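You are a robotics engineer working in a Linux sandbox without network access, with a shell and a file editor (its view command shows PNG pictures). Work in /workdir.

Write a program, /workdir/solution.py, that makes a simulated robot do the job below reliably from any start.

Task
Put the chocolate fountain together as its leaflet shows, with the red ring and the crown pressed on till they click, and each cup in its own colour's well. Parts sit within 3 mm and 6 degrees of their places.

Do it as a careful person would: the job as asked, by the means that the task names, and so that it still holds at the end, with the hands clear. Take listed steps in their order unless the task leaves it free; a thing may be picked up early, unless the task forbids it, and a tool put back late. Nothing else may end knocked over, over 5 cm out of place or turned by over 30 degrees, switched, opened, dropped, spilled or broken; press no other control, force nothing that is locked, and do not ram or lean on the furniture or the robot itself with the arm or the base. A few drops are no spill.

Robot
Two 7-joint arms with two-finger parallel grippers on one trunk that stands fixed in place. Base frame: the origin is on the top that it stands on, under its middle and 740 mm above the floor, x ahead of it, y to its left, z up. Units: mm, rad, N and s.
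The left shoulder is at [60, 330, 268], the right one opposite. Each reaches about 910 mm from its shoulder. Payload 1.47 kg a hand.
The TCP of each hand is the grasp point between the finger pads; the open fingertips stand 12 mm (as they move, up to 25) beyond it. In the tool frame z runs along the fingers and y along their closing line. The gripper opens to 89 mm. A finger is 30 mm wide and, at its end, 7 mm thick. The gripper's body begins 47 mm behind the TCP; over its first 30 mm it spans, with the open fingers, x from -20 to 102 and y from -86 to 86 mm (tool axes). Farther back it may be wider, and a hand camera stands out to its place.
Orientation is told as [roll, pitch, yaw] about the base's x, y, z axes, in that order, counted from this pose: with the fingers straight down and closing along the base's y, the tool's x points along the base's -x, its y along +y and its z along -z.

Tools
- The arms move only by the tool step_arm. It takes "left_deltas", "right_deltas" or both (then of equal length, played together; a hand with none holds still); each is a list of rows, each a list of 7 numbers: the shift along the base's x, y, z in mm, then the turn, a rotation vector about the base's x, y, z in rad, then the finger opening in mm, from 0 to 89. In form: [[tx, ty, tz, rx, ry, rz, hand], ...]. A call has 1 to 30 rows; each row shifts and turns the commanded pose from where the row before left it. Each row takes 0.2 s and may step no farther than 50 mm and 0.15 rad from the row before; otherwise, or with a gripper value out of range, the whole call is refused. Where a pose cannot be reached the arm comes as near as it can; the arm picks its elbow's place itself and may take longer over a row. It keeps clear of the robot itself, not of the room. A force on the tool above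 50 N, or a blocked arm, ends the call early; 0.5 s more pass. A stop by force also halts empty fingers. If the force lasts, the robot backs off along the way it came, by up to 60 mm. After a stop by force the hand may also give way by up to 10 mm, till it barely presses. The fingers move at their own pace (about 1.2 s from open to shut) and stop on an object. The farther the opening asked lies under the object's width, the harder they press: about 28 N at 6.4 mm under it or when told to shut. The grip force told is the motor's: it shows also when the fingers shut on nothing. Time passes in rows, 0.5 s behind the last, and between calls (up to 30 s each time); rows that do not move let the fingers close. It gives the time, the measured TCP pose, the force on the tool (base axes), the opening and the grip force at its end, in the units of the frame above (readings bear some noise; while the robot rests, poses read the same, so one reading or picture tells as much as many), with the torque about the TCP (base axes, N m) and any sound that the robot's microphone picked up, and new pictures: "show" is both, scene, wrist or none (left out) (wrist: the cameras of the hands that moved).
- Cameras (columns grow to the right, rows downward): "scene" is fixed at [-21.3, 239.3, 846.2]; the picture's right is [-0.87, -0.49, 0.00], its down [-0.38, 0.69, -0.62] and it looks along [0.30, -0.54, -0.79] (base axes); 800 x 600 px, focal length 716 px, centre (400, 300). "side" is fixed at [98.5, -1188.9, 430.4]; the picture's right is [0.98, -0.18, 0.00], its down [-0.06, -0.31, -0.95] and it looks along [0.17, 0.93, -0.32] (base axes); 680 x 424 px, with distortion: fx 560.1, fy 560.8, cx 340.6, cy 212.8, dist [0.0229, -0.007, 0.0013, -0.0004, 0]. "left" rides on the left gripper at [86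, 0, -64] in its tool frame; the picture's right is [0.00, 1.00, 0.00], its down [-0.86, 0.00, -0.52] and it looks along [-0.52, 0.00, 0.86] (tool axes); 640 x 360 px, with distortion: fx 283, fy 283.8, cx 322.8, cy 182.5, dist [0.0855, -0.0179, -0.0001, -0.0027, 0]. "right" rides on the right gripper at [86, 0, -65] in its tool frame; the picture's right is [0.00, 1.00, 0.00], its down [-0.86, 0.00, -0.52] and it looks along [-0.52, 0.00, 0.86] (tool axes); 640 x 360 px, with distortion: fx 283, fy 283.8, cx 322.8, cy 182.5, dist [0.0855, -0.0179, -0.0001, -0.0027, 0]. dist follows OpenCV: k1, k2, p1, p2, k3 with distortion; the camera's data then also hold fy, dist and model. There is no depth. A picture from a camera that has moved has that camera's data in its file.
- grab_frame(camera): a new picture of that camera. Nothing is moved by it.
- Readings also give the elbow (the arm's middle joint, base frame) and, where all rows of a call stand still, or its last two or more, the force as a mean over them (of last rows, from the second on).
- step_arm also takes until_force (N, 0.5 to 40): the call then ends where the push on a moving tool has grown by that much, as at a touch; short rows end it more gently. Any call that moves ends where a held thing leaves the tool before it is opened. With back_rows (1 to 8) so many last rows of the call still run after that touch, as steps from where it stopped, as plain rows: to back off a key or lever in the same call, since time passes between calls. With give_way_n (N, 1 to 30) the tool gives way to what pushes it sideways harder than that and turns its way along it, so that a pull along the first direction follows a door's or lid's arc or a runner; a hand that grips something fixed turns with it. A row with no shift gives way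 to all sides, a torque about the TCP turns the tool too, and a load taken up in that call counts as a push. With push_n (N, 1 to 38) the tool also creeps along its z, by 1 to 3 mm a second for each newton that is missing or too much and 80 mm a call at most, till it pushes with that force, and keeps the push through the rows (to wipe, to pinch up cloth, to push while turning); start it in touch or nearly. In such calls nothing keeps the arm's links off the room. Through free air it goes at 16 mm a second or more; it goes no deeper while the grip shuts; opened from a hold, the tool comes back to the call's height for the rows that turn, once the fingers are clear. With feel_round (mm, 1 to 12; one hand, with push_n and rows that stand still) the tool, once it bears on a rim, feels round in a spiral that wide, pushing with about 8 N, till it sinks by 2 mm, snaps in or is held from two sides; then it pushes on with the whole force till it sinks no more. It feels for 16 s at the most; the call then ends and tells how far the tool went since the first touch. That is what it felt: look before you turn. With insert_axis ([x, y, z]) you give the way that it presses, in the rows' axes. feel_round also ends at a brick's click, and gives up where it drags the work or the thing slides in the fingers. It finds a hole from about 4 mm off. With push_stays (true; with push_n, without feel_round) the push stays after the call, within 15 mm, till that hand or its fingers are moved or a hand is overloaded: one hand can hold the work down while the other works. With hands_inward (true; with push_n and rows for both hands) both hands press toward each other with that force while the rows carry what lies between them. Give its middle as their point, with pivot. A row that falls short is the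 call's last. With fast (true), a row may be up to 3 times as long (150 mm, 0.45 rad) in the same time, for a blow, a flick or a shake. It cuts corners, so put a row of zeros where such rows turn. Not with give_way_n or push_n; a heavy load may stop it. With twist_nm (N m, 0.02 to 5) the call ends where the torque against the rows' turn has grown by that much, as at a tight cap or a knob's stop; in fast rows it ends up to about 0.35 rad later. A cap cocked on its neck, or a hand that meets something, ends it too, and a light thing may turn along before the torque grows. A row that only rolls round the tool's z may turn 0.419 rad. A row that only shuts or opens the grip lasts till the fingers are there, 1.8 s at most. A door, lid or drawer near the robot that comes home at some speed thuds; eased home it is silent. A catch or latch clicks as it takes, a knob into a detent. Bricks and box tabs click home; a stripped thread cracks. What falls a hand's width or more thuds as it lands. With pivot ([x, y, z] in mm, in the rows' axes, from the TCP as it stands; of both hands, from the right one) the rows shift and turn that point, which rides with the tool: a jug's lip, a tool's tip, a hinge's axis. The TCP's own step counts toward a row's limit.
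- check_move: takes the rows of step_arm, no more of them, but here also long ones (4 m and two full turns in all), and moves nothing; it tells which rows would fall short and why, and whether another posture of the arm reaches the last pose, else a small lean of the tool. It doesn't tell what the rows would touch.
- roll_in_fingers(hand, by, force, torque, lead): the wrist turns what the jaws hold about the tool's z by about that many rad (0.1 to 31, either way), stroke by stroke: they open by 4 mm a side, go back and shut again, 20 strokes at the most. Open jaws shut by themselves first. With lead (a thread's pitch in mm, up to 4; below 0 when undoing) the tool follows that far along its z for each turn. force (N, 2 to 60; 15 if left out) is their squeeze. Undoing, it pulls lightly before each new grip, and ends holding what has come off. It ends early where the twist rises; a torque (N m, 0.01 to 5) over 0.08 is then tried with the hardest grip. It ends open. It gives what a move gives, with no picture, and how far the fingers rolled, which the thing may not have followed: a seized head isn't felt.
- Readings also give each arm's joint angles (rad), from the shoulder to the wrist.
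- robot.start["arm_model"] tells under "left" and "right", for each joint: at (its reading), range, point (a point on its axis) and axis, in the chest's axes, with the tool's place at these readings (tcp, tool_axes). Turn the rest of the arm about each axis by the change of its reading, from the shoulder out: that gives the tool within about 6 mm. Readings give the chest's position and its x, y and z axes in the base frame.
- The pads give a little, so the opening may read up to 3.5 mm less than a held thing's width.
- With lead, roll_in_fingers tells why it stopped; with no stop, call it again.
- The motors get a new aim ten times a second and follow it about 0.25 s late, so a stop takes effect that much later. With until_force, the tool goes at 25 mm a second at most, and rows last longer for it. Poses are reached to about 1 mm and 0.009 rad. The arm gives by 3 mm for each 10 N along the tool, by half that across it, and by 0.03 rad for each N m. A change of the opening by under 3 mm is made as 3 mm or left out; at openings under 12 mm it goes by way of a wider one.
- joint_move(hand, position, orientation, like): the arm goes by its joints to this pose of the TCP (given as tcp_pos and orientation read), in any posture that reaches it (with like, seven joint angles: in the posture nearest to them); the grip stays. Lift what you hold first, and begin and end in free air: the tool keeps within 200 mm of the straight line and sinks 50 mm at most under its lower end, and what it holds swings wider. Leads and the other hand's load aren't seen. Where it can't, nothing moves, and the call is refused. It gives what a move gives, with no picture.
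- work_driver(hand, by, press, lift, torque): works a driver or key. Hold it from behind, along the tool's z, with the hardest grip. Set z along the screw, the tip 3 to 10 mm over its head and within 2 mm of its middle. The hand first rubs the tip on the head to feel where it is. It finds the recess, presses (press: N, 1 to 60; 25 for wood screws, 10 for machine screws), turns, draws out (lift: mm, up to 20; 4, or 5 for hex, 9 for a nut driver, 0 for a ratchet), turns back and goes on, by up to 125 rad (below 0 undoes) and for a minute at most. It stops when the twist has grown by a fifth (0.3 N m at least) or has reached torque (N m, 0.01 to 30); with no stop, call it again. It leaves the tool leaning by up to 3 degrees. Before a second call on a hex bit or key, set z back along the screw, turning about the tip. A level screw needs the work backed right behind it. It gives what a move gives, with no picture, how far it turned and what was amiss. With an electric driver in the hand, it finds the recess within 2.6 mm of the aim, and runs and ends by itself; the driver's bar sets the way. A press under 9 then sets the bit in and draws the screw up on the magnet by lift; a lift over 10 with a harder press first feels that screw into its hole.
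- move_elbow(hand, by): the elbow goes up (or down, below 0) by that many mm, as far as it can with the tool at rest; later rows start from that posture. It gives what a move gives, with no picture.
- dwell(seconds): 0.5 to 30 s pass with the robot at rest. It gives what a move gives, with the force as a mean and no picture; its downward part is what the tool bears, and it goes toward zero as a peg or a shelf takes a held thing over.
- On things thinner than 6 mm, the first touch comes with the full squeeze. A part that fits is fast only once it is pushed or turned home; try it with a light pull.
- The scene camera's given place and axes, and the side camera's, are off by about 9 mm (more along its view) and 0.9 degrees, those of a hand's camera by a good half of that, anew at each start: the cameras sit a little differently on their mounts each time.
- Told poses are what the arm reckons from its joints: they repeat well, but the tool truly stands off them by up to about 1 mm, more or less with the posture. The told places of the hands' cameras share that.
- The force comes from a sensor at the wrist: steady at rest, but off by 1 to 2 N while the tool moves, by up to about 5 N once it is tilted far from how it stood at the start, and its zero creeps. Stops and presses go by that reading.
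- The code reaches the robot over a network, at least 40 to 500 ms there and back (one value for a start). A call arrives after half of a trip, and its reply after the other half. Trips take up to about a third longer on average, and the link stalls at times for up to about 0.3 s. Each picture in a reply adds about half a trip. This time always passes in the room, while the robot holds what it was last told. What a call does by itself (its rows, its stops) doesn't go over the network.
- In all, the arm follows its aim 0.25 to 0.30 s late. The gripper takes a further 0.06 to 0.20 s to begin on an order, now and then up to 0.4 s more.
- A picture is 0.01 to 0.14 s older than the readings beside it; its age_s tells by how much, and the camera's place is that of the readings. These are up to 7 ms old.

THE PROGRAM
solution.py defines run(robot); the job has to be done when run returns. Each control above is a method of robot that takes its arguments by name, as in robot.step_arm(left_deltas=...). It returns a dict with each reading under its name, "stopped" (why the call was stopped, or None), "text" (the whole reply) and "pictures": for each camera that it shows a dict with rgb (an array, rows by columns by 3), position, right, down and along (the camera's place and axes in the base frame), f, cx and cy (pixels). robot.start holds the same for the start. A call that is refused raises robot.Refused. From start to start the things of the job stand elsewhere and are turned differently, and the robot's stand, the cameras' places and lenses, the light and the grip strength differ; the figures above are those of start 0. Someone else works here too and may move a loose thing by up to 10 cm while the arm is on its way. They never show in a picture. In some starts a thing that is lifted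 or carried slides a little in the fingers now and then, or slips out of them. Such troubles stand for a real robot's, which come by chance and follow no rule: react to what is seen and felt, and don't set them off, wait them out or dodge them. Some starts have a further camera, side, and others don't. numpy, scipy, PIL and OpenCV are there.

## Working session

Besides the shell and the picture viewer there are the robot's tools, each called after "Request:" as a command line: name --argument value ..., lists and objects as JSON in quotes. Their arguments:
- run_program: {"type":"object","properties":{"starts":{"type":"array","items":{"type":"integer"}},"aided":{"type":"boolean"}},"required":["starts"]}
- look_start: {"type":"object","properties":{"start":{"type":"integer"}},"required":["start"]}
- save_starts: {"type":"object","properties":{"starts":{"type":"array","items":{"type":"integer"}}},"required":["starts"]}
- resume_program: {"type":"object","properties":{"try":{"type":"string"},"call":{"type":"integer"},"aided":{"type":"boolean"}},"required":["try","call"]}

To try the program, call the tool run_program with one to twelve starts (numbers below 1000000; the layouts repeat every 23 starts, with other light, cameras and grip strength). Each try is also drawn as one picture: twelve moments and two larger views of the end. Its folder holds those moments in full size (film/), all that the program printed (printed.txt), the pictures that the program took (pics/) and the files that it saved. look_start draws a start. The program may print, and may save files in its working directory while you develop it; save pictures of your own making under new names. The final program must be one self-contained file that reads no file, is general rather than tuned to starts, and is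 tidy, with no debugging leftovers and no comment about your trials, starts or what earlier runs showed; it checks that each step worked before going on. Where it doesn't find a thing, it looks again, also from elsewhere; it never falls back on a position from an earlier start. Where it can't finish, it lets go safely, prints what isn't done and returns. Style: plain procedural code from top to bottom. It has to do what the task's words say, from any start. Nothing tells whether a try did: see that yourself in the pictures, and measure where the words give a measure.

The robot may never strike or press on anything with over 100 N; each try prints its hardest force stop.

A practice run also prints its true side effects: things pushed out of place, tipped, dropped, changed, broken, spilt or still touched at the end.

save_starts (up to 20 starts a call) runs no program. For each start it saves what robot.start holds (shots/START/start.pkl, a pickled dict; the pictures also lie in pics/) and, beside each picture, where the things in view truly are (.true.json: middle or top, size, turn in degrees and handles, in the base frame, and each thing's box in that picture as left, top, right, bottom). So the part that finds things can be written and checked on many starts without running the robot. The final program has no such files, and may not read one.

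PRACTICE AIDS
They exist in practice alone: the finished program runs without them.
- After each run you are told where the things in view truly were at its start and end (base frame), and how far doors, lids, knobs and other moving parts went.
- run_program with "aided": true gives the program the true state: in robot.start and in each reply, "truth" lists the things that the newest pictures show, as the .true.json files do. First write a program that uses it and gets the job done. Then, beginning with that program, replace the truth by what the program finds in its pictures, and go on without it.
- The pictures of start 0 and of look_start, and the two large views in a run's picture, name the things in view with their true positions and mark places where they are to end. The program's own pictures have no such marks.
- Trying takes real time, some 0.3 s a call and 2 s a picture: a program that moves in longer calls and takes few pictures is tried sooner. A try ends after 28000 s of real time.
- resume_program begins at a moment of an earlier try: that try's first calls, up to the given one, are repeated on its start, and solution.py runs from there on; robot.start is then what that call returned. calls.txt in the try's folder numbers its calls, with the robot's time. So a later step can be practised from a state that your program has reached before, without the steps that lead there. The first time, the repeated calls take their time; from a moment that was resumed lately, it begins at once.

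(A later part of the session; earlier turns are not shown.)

Request:
run_program --starts '[203,2002,2004,2010]'

```text
start 203: the program ran to its end; ended at 1138 s after 616 calls; force stops 0; side effects: none; picture: runs/049_start203/film.png
truly, at the start (base frame, mm): fountain base middle [248.0, -320.0, 44.0], turned -90.0 degrees; fountain bowl middle [47.0, -176.0, 14.0], turned 41.0 degrees; fountain auger middle [296.0, -534.0, 61.0], turned -106.0 degrees; fountain tower middle [399.0, -544.0, 68.0], turned 108.0 degrees; large fountain tier middle [142.0, -504.0, 14.0], turned 164.0 degrees; medium fountain tier middle [359.0, -167.0, 14.0], turned -1.0 degrees; small fountain tier middle [471.0, -129.0, 14.0], turned 116.0 degrees; topping cup middle [323.0, -611.0, 17.0], turned -163.0 degrees; topping cup middle [301.0, -466.0, 17.0], turned 141.0 degrees; topping cup middle [234.0, -608.0, 17.0], turned 167.0 degrees; sealing ring middle [249.0, -140.0, 5.0], turned 89.0 degrees; fountain crown middle [419.0, -409.0, 12.0], turned -120.0 degrees; bee guard middle [412.0, 70.0, 7.0], turned -90.0 degrees; feeder flower middle [356.0, 62.0, 5.0], turned -39.0 degrees; bee guard middle [412.0, 125.0, 7.0], turned -90.0 degrees; feeder flower middle [355.0, 122.0, 5.0], turned -56.0 degrees
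truly, at the end (base frame, mm): fountain base middle [281.0, -314.0, 44.0], turned -90.0 degrees; fountain bowl middle [308.0, -314.0, 64.0], turned -40.0 degrees; fountain auger middle [308.0, -314.0, 137.0], turned -32.0 degrees; fountain tower middle [308.0, -314.0, 122.0], turned 158.0 degrees; large fountain tier middle [308.0, -315.0, 108.0], turned -136.0 degrees; medium fountain tier middle [308.0, -314.0, 138.0], turned -12.0 degrees; small fountain tier middle [308.0, -314.0, 166.0], turned 106.0 degrees; topping cup middle [236.0, -254.0, 27.0], turned -123.0 degrees; topping cup middle [214.0, -315.0, 27.0], turned -108.0 degrees; topping cup middle [237.0, -375.0, 27.0], turned -150.0 degrees; fountain crown middle [308.0, -314.0, 194.0], turned -99.0 degrees; ant moat middle [350.0, 405.0, 11.0], turned -90.0 degrees; fountain leaflet middle [584.0, -430.0, 133.0], turned -90.0 degrees; feeder basin middle [245.0, 300.0, 12.0], turned -90.0 degrees; feeder leaflet middle [584.0, 410.0, 133.0], turned -90.0 degrees; feeder flower middle [355.0, 244.0, 5.0], turned -90.0 degrees
truly, parts that move: spinner crank turns from 0 (shut) to 360 (open) degrees: 0 at the start, 0 to 0 on the way, 0 at the end
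All parts are seen in their places

start 2002: the program ran to its end; ended at 1186 s after 571 calls; force stops 0; side effects: none; picture: runs/049_start2002/film.png
truly, at the start (base frame, mm): fountain base middle [258.0, -75.0, 44.0], turned -176.0 degrees; fountain bowl middle [92.0, 149.0, 14.0], turned -100.0 degrees; fountain auger middle [368.0, -330.0, 61.0], turned -73.0 degrees; fountain tower middle [454.0, -269.0, 68.0], turned -15.0 degrees; large fountain tier middle [237.0, -283.0, 14.0], turned 55.0 degrees; medium fountain tier middle [434.0, 120.0, 14.0], turned -38.0 degrees; small fountain tier middle [432.0, -24.0, 14.0], turned -118.0 degrees; topping cup middle [449.0, -345.0, 17.0], turned 127.0 degrees; topping cup middle [493.0, -181.0, 17.0], turned -114.0 degrees; topping cup middle [407.0, -191.0, 17.0], turned -2.0 degrees; sealing ring middle [555.0, 141.0, 5.0], turned 100.0 degrees; fountain crown middle [455.0, -115.0, 12.0], turned -90.0 degrees; spinner crank middle [764.0, 50.0, 288.0], turned to 0.0 degrees (shut 0.0, open 360.0); fountain leaflet middle [637.0, -171.0, 133.0], turned -91.0 degrees; feeder flower middle [406.0, 312.0, 5.0], turned -39.0 degrees; lid middle [770.0, 230.0, 354.0], turned 170.0 degrees
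truly, at the end (base frame, mm): fountain base middle [258.0, -75.0, 44.0], turned -176.0 degrees; fountain bowl middle [92.0, 149.0, 14.0], turned -100.0 degrees; fountain auger middle [368.0, -330.0, 61.0], turned -73.0 degrees; fountain tower middle [454.0, -269.0, 68.0], turned -15.0 degrees; large fountain tier middle [237.0, -283.0, 14.0], turned 55.0 degrees; medium fountain tier middle [434.0, 120.0, 14.0], turned -38.0 degrees; small fountain tier middle [432.0, -24.0, 14.0], turned -118.0 degrees; topping cup middle [315.0, -25.0, 27.0], turned 0.0 degrees; topping cup middle [254.0, -7.0, 27.0], turned 14.0 degrees; topping cup middle [195.0, -34.0, 27.0], turned 83.0 degrees; sealing ring middle [555.0, 141.0, 5.0], turned 100.0 degrees; fountain crown middle [455.0, -115.0, 12.0], turned -90.0 degrees; perch ring middle [280.0, 380.0, 12.0], turned -90.0 degrees; feeder flower middle [405.0, 433.0, 5.0], turned -73.0 degrees; feeder basin middle [295.0, 550.0, 12.0], turned -90.0 degrees; feeder flower middle [405.0, 372.0, 5.0], turned -56.0 degrees
truly, parts that move: spinner crank turns from 0 (shut) to 360 (open) degrees: 0 at the start, 0 to 0 on the way, 0 at the end
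The pink cup is not upright; turning it
The yellow cup is not upright; turning it
The teal cup is not upright; turning it
The pink cup is not upright; turning it
The yellow cup was not taken; trying again
The teal cup is not upright; turning it
The yellow cup is not upright; turning it
The yellow cup is not upright; turning it
Not done: bowl, ring, auger, tower, large tier, medium tier, small tier, crown

start 2004: the program ran to its end; ended at 1558 s after 818 calls; force stops 0; side effects: none; picture: runs/049_start2004/film.png
truly, at the start (base frame, mm): fountain base middle [231.0, -309.0, 44.0], turned -98.0 degrees; fountain bowl middle [182.0, -90.0, 14.0], turned -152.0 degrees; fountain auger middle [352.0, -549.0, 61.0], turned -109.0 degrees; fountain tower middle [232.0, -617.0, 68.0], turned -94.0 degrees; large fountain tier middle [134.0, -503.0, 14.0], turned -65.0 degrees; medium fountain tier middle [345.0, -146.0, 14.0], turned 3.0 degrees; small fountain tier middle [395.0, -260.0, 14.0], turned -92.0 degrees; topping cup middle [420.0, -573.0, 17.0], turned 148.0 degrees; topping cup middle [318.0, -460.0, 17.0], turned -90.0 degrees; topping cup middle [503.0, -140.0, 17.0], turned -81.0 degrees; sealing ring middle [359.0, -6.0, 5.0], turned 81.0 degrees; fountain crown middle [405.0, -381.0, 12.0], turned 51.0 degrees; salad oil bottle middle [720.0, -20.0, 259.0], turned 170.0 degrees; lid middle [720.0, -20.0, 354.0], turned 170.0 degrees; bee guard middle [412.0, 70.0, 7.0], turned -90.0 degrees; feeder flower middle [356.0, 62.0, 5.0], turned -39.0 degrees
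truly, at the end (base frame, mm): fountain base middle [231.0, -309.0, 44.0], turned -98.0 degrees; fountain bowl middle [182.0, -90.0, 14.0], turned -152.0 degrees; fountain auger middle [352.0, -549.0, 61.0], turned -109.0 degrees; fountain tower middle [232.0, -617.0, 68.0], turned -94.0 degrees; large fountain tier middle [134.0, -503.0, 14.0], turned -65.0 degrees; medium fountain tier middle [345.0, -146.0, 14.0], turned 3.0 degrees; small fountain tier middle [395.0, -260.0, 14.0], turned -92.0 degrees; topping cup middle [194.0, -244.0, 27.0], turned -45.0 degrees; topping cup middle [165.0, -299.0, 27.0], turned -85.0 degrees; topping cup middle [178.0, -363.0, 27.0], turned -79.0 degrees; sealing ring middle [359.0, -6.0, 5.0], turned 81.0 degrees; fountain crown middle [405.0, -381.0, 12.0], turned 51.0 degrees; ant moat middle [350.0, 405.0, 11.0], turned -90.0 degrees; feeder basin middle [245.0, 300.0, 12.0], turned -90.0 degrees; feeder leaflet middle [584.0, 410.0, 133.0], turned -90.0 degrees; feeder flower middle [355.0, 244.0, 5.0], turned -90.0 degrees
truly, parts that move: spinner crank turns from 0 (shut) to 360 (open) degrees: 0 at the start, 0 to 0 on the way, 0 at the end
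The pink cup is not upright; turning it
The yellow cup is not upright; turning it
The teal cup is not upright; turning it
The pink cup is not upright; turning it
The yellow cup is not upright; turning it
The teal cup is not upright; turning it
The pink cup is not upright; turning it
The pink cup is not upright; turning it
The pink cup is not upright; turning it
The pink cup is not upright; turning it
The pink cup is not upright; turning it
Not done: bowl, ring, auger, tower, large tier, medium tier, small tier, crown

start 2010: the program ran to its end; ended at 1004 s after 528 calls; force stops 0; side effects: none; picture: runs/049_start2010/film.png
truly, at the start (base frame, mm): fountain base middle [317.0, -288.0, 44.0], turned -90.0 degrees; fountain bowl middle [271.0, -99.0, 14.0], turned -86.0 degrees; fountain auger middle [295.0, -427.0, 61.0], turned -122.0 degrees; fountain tower middle [396.0, -478.0, 68.0], turned 4.0 degrees; large fountain tier middle [178.0, -510.0, 14.0], turned -163.0 degrees; medium fountain tier middle [472.0, -119.0, 14.0], turned -89.0 degrees; small fountain tier middle [468.0, -238.0, 14.0], turned -92.0 degrees; topping cup middle [394.0, -552.0, 17.0], turned 13.0 degrees; topping cup middle [471.0, -464.0, 17.0], turned 143.0 degrees; topping cup middle [165.0, -260.0, 17.0], turned -139.0 degrees; sealing ring middle [473.0, -1.0, 5.0], turned 31.0 degrees; fountain crown middle [477.0, -362.0, 12.0], turned -93.0 degrees; lid middle [770.0, 30.0, 354.0], turned 170.0 degrees; salad oil bottle middle [770.0, 30.0, 259.0], turned 170.0 degrees; spinner crank middle [764.0, -150.0, 288.0], turned to 0.0 degrees (shut 0.0, open 360.0); bee guard middle [462.0, 120.0, 7.0], turned -90.0 degrees
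truly, at the end (base frame, mm): fountain base middle [317.0, -288.0, 44.0], turned -90.0 degrees; fountain bowl middle [271.0, -99.0, 14.0], turned -86.0 degrees; fountain auger middle [295.0, -427.0, 61.0], turned -122.0 degrees; fountain tower middle [396.0, -478.0, 68.0], turned 4.0 degrees; large fountain tier middle [178.0, -510.0, 14.0], turned -163.0 degrees; medium fountain tier middle [472.0, -119.0, 14.0], turned -89.0 degrees; small fountain tier middle [468.0, -238.0, 14.0], turned -92.0 degrees; topping cup middle [272.0, -227.0, 27.0], turned 93.0 degrees; topping cup middle [250.0, -288.0, 27.0], turned -74.0 degrees; topping cup middle [272.0, -349.0, 27.0], turned 64.0 degrees; sealing ring middle [473.0, -1.0, 5.0], turned 31.0 degrees; fountain crown middle [477.0, -362.0, 12.0], turned -93.0 degrees; feeder basin middle [295.0, 350.0, 12.0], turned -90.0 degrees; ant moat middle [400.0, 455.0, 11.0], turned -90.0 degrees; feeder flower middle [405.0, 294.0, 5.0], turned -90.0 degrees; fountain leaflet middle [628.0, -374.0, 133.0], turned -90.0 degrees
truly, parts that move: spinner crank turns from 0 (shut) to 360 (open) degrees: 0 at the start, 0 to 0 on the way, 0 at the end
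The pink cup is not upright; turning it
The yellow cup is not upright; turning it
The teal cup is not upright; turning it
The pink cup is not upright; turning it
The yellow cup is not upright; turning it
The teal cup is not upright; turning it
The pink cup is not upright; turning it
Not done: bowl, ring, auger, tower, large tier, medium tier, small tier, crown
```

```bash
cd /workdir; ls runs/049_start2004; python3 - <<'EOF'
import glob
for s in ('2004','2002'):
    for f in glob.glob(f'/workdir/runs/049_start{s}/*.txt'):
        print(f)
EOF
cat dev/devlog.py 2>/dev/null || cat src/devlog.py
```

```text
calls.txt
film
film.png
log.pkl
notes.txt
pics
printed.txt
solution.py
/workdir/runs/049_start2004/calls.txt
/workdir/runs/049_start2004/notes.txt
/workdir/runs/049_start2004/printed.txt
/workdir/runs/049_start2002/calls.txt
/workdir/runs/049_start2002/notes.txt
/workdir/runs/049_start2002/printed.txt
import pickle, numpy as np, sys, copy
LOG=[]; trace=[]; LINES=[]
def _state():
    f=sys._getframe(1)
    while 'state' not in f.f_globals: f=f.f_back
    return f.f_globals['state']
def fmt(x):
    if isinstance(x,(float,np.floating)): return '%.2f'%x
    if isinstance(x,np.ndarray): return '['+' '.join('%.1f'%v for v in x.ravel())+']'
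    if isinstance(x,tuple): return '('+' '.join(map(fmt,x))+')'
    return str(x)
def note(*a):
    s=_state(); line='%3d %4.0f '%(len(LOG)-1,s['reading']['clock'])+' '.join(map(fmt,a)); LINES.append(line)
    if s.get('loud'): print(line)
    else: open('notes.txt','a').write(line+'\n')
def mount():
    s=_state(); return (s['mount']*[1,1,1,500,500,500],s.get('residual'))
def record(r):
    s=_state(); p=dict(r['pictures']['right']); p.update(tag=sys._getframe(2).f_code.co_name,state={k:v for k,v in r.items() if k not in('pictures',)},truth=r.get('truth'),
        mem=copy.deepcopy({k:v for k,v in s.items() if k in('mount','base','wells','loose','fitted','hold','leaflets','table colour')}))
    import cv2; p['png']=cv2.imencode('.jpg',p.pop('rgb'),[cv2.IMWRITE_JPEG_QUALITY,98])[1]
    LOG.append(p)
def dump():
    import resource,time
    note('end rss',resource.getrusage(0).ru_maxrss//1024,'cpu',time.process_time())
    pickle.dump(LOG,open('log.pkl','wb'))
```

```bash
cd /workdir && cut -c1-220 runs/049_start2004/notes.txt | grep -v "seen\|held" | sed -n 1,140p
```

```text
 11   50 survey 12 0.92 [259.7 -313.3 0.0] 3.00 (469.60 -417.62 220) ([0.9 -1.1 1.0 3.0 -2.0 0.8] 0.24)
 11   50        ye 320,-460 0.98 ri 361,-8 0.97 pi 423,-574 0.96 cr 408,-382 0.93 sm 397,-261 0.93 me 347,-146 0.91 te 506,-141 0.90 to 233,-617 0.89 la 136,-503 0.89 bo 184,-90 0.81 au 353,-550 0.60
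 14   99 study 3 [259.2 -313.7 0.0] 3.00 ([1.0 -1.4 1.0 2.7 -2.0 0.7] 0.26)
 14   99 turning pink cup True [422.8 -574.3 34.0] [0.0 0.0 -1.0]
 14   99 pink cup lying lean 0.65 9.20
 17  136    carried True False 12.16 [] None
 19  153    put down [269.7 -530.3 17.8]
 19  156 turning yellow cup True [320.4 -460.5 34.0] [0.0 0.0 -1.0]
 19  156 yellow cup lying lean 0.65 9.20
 22  189    carried True False 14.89 [] None
 24  204    put down [331.3 -450.2 19.3]
 24  207 turning teal cup True [505.9 -141.3 34.0] [0.0 0.0 -1.0]
 24  207 teal cup lying lean 0.65 9.20
 27  242    carried True False 30.89 [] None
 29  260    put down [440.1 -69.6 15.7]
 41  317 survey 12 0.92 [259.6 -313.6 0.0] 3.01 (469.60 -417.62 220) ([1.1 -1.6 0.9 2.5 -2.1 0.7] 0.26)
 41  317        te 449,-101 0.99 LYING ri 361,-7 0.98 sm 397,-261 0.94 ye 305,-470 0.93 LYING me 347,-146 0.92 cr 408,-382 0.92 la 136,-504 0.88 pi 257,-563 0.86 LYING bo 184,-91 0.85 to 234,-618 0.82 au 354,-550 0.66
 41  317 turning pink cup True [263.8 -529.3 20.0] [-0.2 -1.0 -0.0]
 41  317 pink cup lying lean -1.54 -0.03
 44  383    carried True False 17.52 [] None
 46  401    put down [260.4 -529.7 21.1]
 46  404 turning yellow cup False [305.5 -470.0 20.0] [0.8 0.7 0.0]
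 46  404 yellow cup lying lean -0.65 9.20
 49  431    refused [1.6 0.4 -1.6 2.3 -0.2 1.5 2.3] [1.2 0.2 -1.4 2.3 -0.2 1.3 -0.6] it found no way there; nothing moved
 49  431    refused [1.6 0.4 -1.6 2.3 -0.2 1.5 2.3] [1.2 0.2 -1.4 2.3 -0.2 1.3 -0.6] it found no way there; nothing moved
 49  431    refused [1.6 0.4 -1.6 2.3 -0.2 1.5 2.3] [1.2 0.2 -1.4 2.3 -0.2 1.3 -0.6] it found no way there; nothing moved
 49  434    refused [1.4 0.3 -1.5 2.3 -0.2 1.4 0.8] [1.2 0.2 -1.4 2.3 -0.2 1.3 -0.6] it found no way there; nothing moved
 49  434    refused [1.4 0.3 -1.5 2.3 -0.2 1.4 0.8] [1.2 0.2 -1.4 2.3 -0.2 1.3 -0.6] it found no way there; nothing moved
 49  434    refused [1.4 0.3 -1.5 2.3 -0.2 1.4 0.8] [1.2 0.2 -1.4 2.3 -0.2 1.3 -0.6] it found no way there; nothing moved
 49  434    refused [1.4 0.3 -1.5 2.3 -0.2 1.4 0.8] [1.2 0.2 -1.4 2.3 -0.2 1.3 -0.6] it found no way there; nothing moved
 49  438    carried True False 9.29 [] None
 51  456    put down [340.4 -460.2 0.9]
 51  459 turning teal cup False [449.1 -100.5 20.0] [-0.3 0.9 0.0]
 51  459 teal cup lying lean -0.65 9.20
 54  496    carried True False 12.18 [] None
 56  512    put down [440.2 -69.8 1.3]
 68  566 survey 12 0.91 [259.4 -313.5 0.0] 3.01 (469.60 -417.62 220) ([1.1 -1.6 0.9 2.5 -2.1 0.6] 0.26)
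 68  566        ri 361,-6 0.98 ye 342,-461 0.98 te 443,-70 0.96 pi 253,-501 0.94 LYING cr 408,-382 0.93 sm 397,-261 0.92 me 347,-146 0.92 la 136,-504 0.88 bo 184,-90 0.86 to 234,-618 0.82 au 354,-549 0.67
 68  566 pink cup lying lean -1.54 5.20
 71  626    carried True False 21.31 [] None
 73  641    put down [270.6 -520.3 20.7]
 85  699 survey 12 0.92 [259.6 -313.6 0.0] 3.00 (469.60 -417.62 220) ([1.1 -1.7 1.0 2.4 -2.1 0.6] 0.26)
 85  699        ye 342,-461 0.98 ri 361,-7 0.98 cr 408,-382 0.93 sm 397,-261 0.92 la 136,-504 0.92 te 444,-70 0.91 me 347,-146 0.90 to 234,-618 0.85 pi 259,-490 0.84 LYING bo 184,-91 0.83 au 354,-550 0.66
 88  740 study 3 [259.3 -313.7 0.0] 3.00 ([1.1 -1.7 0.9 2.4 -2.1 0.6] 0.26)
 88  740 pink cup lying lean 1.00 6.45
 91  770    carried True False 7.16 [] None
 93  785    put down [269.6 -520.7 0.2]
105  840 survey 12 0.94 [259.6 -313.5 0.0] 3.01 (469.60 -417.62 220) ([1.1 -1.7 0.9 2.5 -2.1 0.6] 0.26)
105  840        ye 342,-461 0.98 ri 361,-7 0.98 te 444,-70 0.94 me 347,-146 0.93 sm 397,-261 0.93 cr 408,-382 0.92 la 136,-504 0.88 bo 184,-91 0.85 pi 270,-519 0.83 INVERTED to 234,-618 0.82 au 354,-550 0.60
108  888 study 3 [259.3 -313.7 0.0] 3.00 ([1.1 -1.7 0.9 2.4 -2.0 0.6] 0.26)
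108  888 pink cup lying lean 0.65 9.20
111  920    carried True False 17.66 [] None
113  937    put down [270.7 -519.7 18.7]
125  987 survey 12 0.92 [259.4 -313.6 0.0] 3.00 (469.60 -417.62 220) ([1.1 -1.7 0.9 2.5 -2.1 0.6] 0.25)
125  987        ri 361,-7 0.98 ye 342,-461 0.98 te 443,-70 0.94 cr 408,-382 0.93 sm 397,-261 0.91 la 136,-504 0.91 me 347,-146 0.90 to 234,-618 0.84 pi 271,-520 0.84 LYING bo 184,-91 0.83 au 354,-550 0.76
128 1036 study 3 [259.2 -313.6 0.0] 3.00 ([1.1 -1.7 0.9 2.5 -2.0 0.6] 0.25)
128 1036 pink cup lying lean -1.54 2.43
131 1064    carried True False 19.66 [] None
133 1078    put down [270.2 -520.7 20.2]
145 1126 survey 12 0.93 [259.5 -313.8 0.0] 3.00 (469.60 -417.62 220) ([1.1 -1.7 1.0 2.4 -2.0 0.6] 0.26)
145 1126        ye 342,-461 0.98 ri 361,-7 0.98 sm 397,-261 0.93 te 444,-70 0.92 cr 408,-382 0.91 la 136,-504 0.90 me 347,-146 0.90 pi 273,-521 0.84 LYING bo 184,-91 0.84 to 234,-618 0.83 au 354,-550 0.69
148 1175 study 3 [259.3 -313.7 0.0] 3.00 ([1.1 -1.7 1.0 2.4 -2.0 0.6] 0.26)
148 1175 pink cup lying lean 1.00 -0.03
151 1208    refused [1.4 1.1 -2.4 2.7 -2.4 -0.9 -0.3] [1.3 1.6 -1.7 2.5 -2.4 -1.0 -2.2] it found no way there; nothing moved
151 1212    carried True False 8.54 [] None
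153 1231    put down [269.5 -520.6 -0.6]
165 1285 survey 12 0.92 [259.5 -313.6 0.0] 3.01 (469.60 -417.62 220) ([1.1 -1.7 0.9 2.4 -2.0 0.5] 0.26)
165 1285        ri 361,-7 0.98 ye 342,-461 0.98 pi 271,-520 0.96 te 444,-70 0.95 sm 397,-261 0.93 cr 408,-382 0.93 me 347,-146 0.91 la 136,-504 0.88 to 234,-618 0.86 bo 184,-91 0.82 au 354,-550 0.66
168 1334 study 3 [259.2 -313.6 0.0] 3.00 ([1.1 -1.7 0.9 2.4 -2.0 0.5] 0.26)
168 1334 pink cup lean 0.70 10.00
171 1373    carried True True 13.74 [(0.12, 1, 64), (0.23, 0, 80), (0.32, 0, 80), (0.42, 1, 80), (0.52, 0, 101)] None
172 1374    fountain 0.94 [-0.4 -0.7 0.0] 0.00
173 1381    fountain 0.93 [0.2 -0.1 0.0] -0.00
173 1387    lowered True [-0.2 0.2 -0.5] 
173 1390    pressed [0.0 0.2 0.0]  3 [[0, 0, 4], [2, -1, 6], [0, 0, 10]] 38.00
173 1396    drawn [-0.7 -0.3 0.8] [0.2 -0.1 0.3]
174 1401    seated 0.99 [0.1 0.1 0.7]
174 1401 step pink cup True
174 1401 yellow cup lean -0.50 4.45
177 1451    carried True True 6.05 [(0.09, 1, 81), (0.2, 1, 110), (0.19, 0, 80), (0.21, 1, 79), (0.22, 1, 101)] None
178 1454    fountain 0.87 [0.1 0.7 0.0] -0.00
179 1462    fountain 0.80 [-0.4 -0.0 0.0] -0.00
179 1469    lowered True [-0.0 0.1 -0.2] 
179 1471    pressed [0.3 0.1 -0.1]  2 [[0, -1, 4], [-2, -1, 8]] 37.20
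179 1475    drawn [-0.4 0.4 0.6] [0.1 0.1 -0.3]
180 1480    seated 0.71 [0.1 0.7 -0.8]
180 1480 step yellow cup True
180 1480 teal cup lean 0.85 8.71
183 1524    carried True True 9.78 [(0.06, 1, 49), (0.11, 0, 50), (0.07, 1, 110), (0.06, 1, 110), (0.08, 1, 100)] None
184 1528    fountain 0.91 [0.8 0.3 0.0] -0.00
185 1535    fountain 0.92 [0.1 -0.1 0.0] 0.00
185 1541    lowered True [0.4 0.2 -0.2] 
185 1543    pressed [0.1 0.0 -0.1]  2 [[0, -1, 4], [-1, -1, 8]] 37.60
185 1548    drawn [-0.1 -0.8 0.1] [0.5 -0.2 -0.1]
186 1554    seated 0.99 [0.1 0.1 0.7]
186 1554 step teal cup True
186 1554 end rss 248 cpu 302.75
```

```bash
cd /workdir && cut -c1-220 runs/049_start2002/notes.txt | sed -n 1,90p
```

```text
 11   59 survey 12 0.94 [258.6 -100.4 0.0] 1.64 (538.97 -170.40 220) ([3.5 -0.9 4.1 1.8 -2.9 -0.6] 0.30)
 11   59        ye 494,-180 0.96 ri 556,144 0.96 me 434,122 0.95 sm 432,-23 0.94 te 407,-190 0.93 cr 455,-114 0.92 pi 450,-344 0.91 la 236,-283 0.88 to 455,-268 0.85 bo 91,150 0.85 au 368,-330 0.73
 14  106 study 3 [258.5 -100.1 0.0] 1.63 ([3.5 -0.7 4.1 2.1 -2.9 -0.7] 0.30)
 14  106 turning pink cup True [450.1 -344.3 34.0] [0.0 0.0 -1.0]
 14  106 pink cup lying lean 0.65 9.20
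 15  114    seen 0.93 [-1.3 0.4 0.0]
 16  124    seen 0.85 [-1.2 2.8 0.0]
 17  136    held 0.68 [-0.0 -0.4 0.0] 0.00 37.50
 17  143    refused [1.8 -0.2 -1.6 1.8 -0.3 1.6 1.6] [2.0 0.5 -1.3 2.3 -0.2 1.3 2.4] it found no way there; nothing moved
 17  147    carried True False 12.85 [] None
 18  151    held 0.83 [0.0 1.3 -0.6] -0.00 37.50
 19  160    held 0.92 [-0.0 0.3 0.0] -0.00 37.50
 19  168    put down [349.4 -249.4 17.6]
 19  172 turning yellow cup True [494.5 -180.2 34.0] [0.0 0.0 -1.0]
 19  172 yellow cup lying lean 0.65 9.20
 20  182    seen 0.97 [-1.7 -0.1 0.0]
 21  189    seen 0.93 [-0.3 -2.8 0.0]
 22  200    held 0.86 [-0.0 -0.8 0.0] 0.00 37.20
 22  212    carried True False 23.24 [] None
 23  213    held 0.89 [-0.0 0.1 0.0] 0.00 37.20
 24  222    held 0.91 [-0.0 0.0 0.0] 0.00 37.20
 24  230    put down [290.0 110.3 18.0]
 24  234 turning teal cup True [407.0 -189.8 34.0] [0.0 0.0 -1.0]
 24  234 teal cup lying lean 0.65 9.20
 25  250    seen 0.95 [-0.7 -0.3 0.0]
 26  257    seen 0.91 [-1.9 -1.7 0.0]
 27  267    held 0.67 [0.0 -0.9 0.0] 0.00 38.10
 27  277    carried True False 17.43 [] None
 28  278    held 0.98 [0.9 1.7 -0.4] -0.04 38.10
 29  286    held 0.97 [0.0 0.2 0.0] -0.00 38.10
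 29  292    put down [380.5 -169.2 17.8]
 41  354 survey 12 0.94 [259.1 -100.7 0.0] 1.64 (538.97 -170.40 220) ([3.5 -0.7 4.1 2.0 -2.9 -0.6] 0.26)
 41  354        ri 556,143 0.96 me 434,121 0.96 sm 432,-23 0.96 cr 455,-114 0.93 te 367,-201 0.92 LYING ye 315,134 0.91 LYING la 236,-283 0.90 pi 345,-284 0.89 LYING to 454,-268 0.87 bo 91,150 0.85 au 368,-330 0.71
 41  354 turning pink cup False [345.3 -283.8 20.0] [0.1 1.0 0.0]
 41  354 pink cup lying lean 1.00 3.80
 42  395    seen 0.91 [-0.7 0.5 0.0]
 43  405    seen 0.72 [-0.5 -0.7 0.0]
 44  417    held 0.39 [0.8 -0.8 0.0] -0.00 37.50
 44  432    carried True False 11.20 [] None
 45  434    held 0.89 [0.7 -0.0 -0.0] -0.00 37.50
 46  442    held 0.88 [0.0 0.1 0.0] -0.00 37.50
 46  448    put down [339.8 -260.1 2.8]
 46  452 turning yellow cup True [293.4 107.9 20.0] [0.6 0.8 -0.0]
 46  452 yellow cup lying lean 1.00 8.00
 47  469    seen 0.76 [1.3 0.9 0.0]
 48  479    seen 0.57 [-2.7 -2.0 0.0]
 48  482 turning teal cup False [367.4 -201.1 20.0] [0.5 0.9 0.0]
 48  482 teal cup lying lean -0.65 9.20
 49  489    seen 0.81 [-0.8 -0.1 0.0]
 50  499    seen 0.82 [-0.1 0.3 0.0]
 51  508    held 0.70 [-0.0 -0.6 -0.0] -0.00 38.10
 51  513    refused [1.6 0.7 -1.2 1.8 0.1 1.8 2.3] [1.9 0.3 -1.3 2.3 -0.3 1.2 -0.8] it found no way there; nothing moved
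 51  519    carried True False 12.18 [] None
 52  523    held 0.89 [2.8 0.2 1.6] -0.11 38.10
 53  532    held 0.80 [-0.0 0.1 0.0] -0.00 38.10
 53  539    put down [379.5 -189.1 5.0]
 65  600 survey 12 0.94 [259.0 -100.5 0.0] 1.64 (538.97 -170.40 220) ([3.5 -0.8 4.2 2.0 -2.9 -0.6] 0.28)
 65  600        ri 556,143 0.97 me 433,121 0.97 sm 432,-23 0.96 te 380,-189 0.96 pi 341,-259 0.95 cr 455,-114 0.93 la 236,-283 0.90 ye 315,134 0.88 LYING to 454,-268 0.87 bo 91,150 0.86 au 368,-330 0.72
 65  600 pink cup lean 0.70 10.00
 66  638    seen 0.99 [-0.5 0.9 0.0]
 67  645    seen 0.93 [-0.3 -0.0 0.0]
 68  654    held 0.84 [-1.1 0.6 0.0] 0.00 36.90
 68  666    carried True True 16.74 [(0.04, 1, 50), (0.08, 1, 65), (0.01, 0, 80), (0.01, 1, 79), (0.03, 1, 102)] None
 69  670    held 0.89 [-0.8 0.3 -0.0] -0.00 36.90
 69  670    fountain 0.92 [-0.6 0.3 0.0] 0.00
 70  677    held 0.91 [0.1 -0.0 -0.0] 0.00 36.90
 70  677    fountain 0.92 [0.1 -0.5 0.0] 0.00
 70  687    lowered True [0.1 0.6 0.4] 
 70  691    pressed [0.2 0.5 -0.2]  4 [[0, 0, 3], [0, 1, 4], [0, 1, 6], [-1, -1, 11]] 36.90
 70  697    drawn [-0.0 0.3 0.0] [-0.1 -0.2 -0.5]
 71  703    seated 0.96 [0.5 0.8 1.4]
 71  703 step pink cup True
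 71  703 yellow cup lying lean -0.65 9.20
 72  717    seen 0.85 [-0.7 -1.7 0.0]
 73  726    seen 0.91 [-0.2 -0.0 0.0]
 74  738    held 0.81 [0.0 0.5 -0.0] 0.00 38.10
 86  811 survey 12 0.93 [259.3 -100.6 0.0] 1.64 (538.97 -170.40 220) ([3.4 -0.9 4.3 1.8 -2.8 -0.6] 0.28)
 86  811        ri 555,143 0.96 me 433,121 0.95 te 380,-189 0.95 sm 431,-23 0.95 la 236,-283 0.91 ye 243,54 0.91 LYING cr 455,-114 0.90 to 454,-268 0.88 bo 91,149 0.84 au 368,-330 0.69
 89  853 study 3 [259.1 -100.8 0.0] 1.64 ([3.3 -0.8 4.3 1.9 -2.7 -0.6] 0.28)
 89  853 yellow cup lying lean -0.65 9.20
 90  862    seen 0.85 [0.1 0.7 0.0]
 91  870    seen 0.86 [-0.2 -0.3 0.0]
 92  879    held 0.65 [0.0 0.3 0.0] -0.00 38.10
 92  888    carried True False 12.18 [] None
 93  892    held 0.74 [-0.0 -0.1 -0.0] 0.00 38.10
 94  900    held 0.67 [-0.0 0.5 0.0] 0.00 38.10
 94  908    put down [290.4 110.6 1.2]
106  974 survey 12 0.91 [259.1 -100.5 0.0] 1.64 (538.97 -170.40 220) ([3.3 -0.9 4.4 1.8 -2.7 -0.6] 0.27)
106  974        ye 289,111 0.99 ri 556,143 0.97 me 434,121 0.96 sm 432,-23 0.95 te 380,-189 0.93 cr 455,-114 0.93 la 236,-283 0.90 to 454,-268 0.88 bo 91,150 0.86 au 368,-330 0.70
109 1020 study 3 [258.9 -100.0 0.0] 1.64 ([3.3 -0.9 4.3 1.8 -2.7 -0.6] 0.27)
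```

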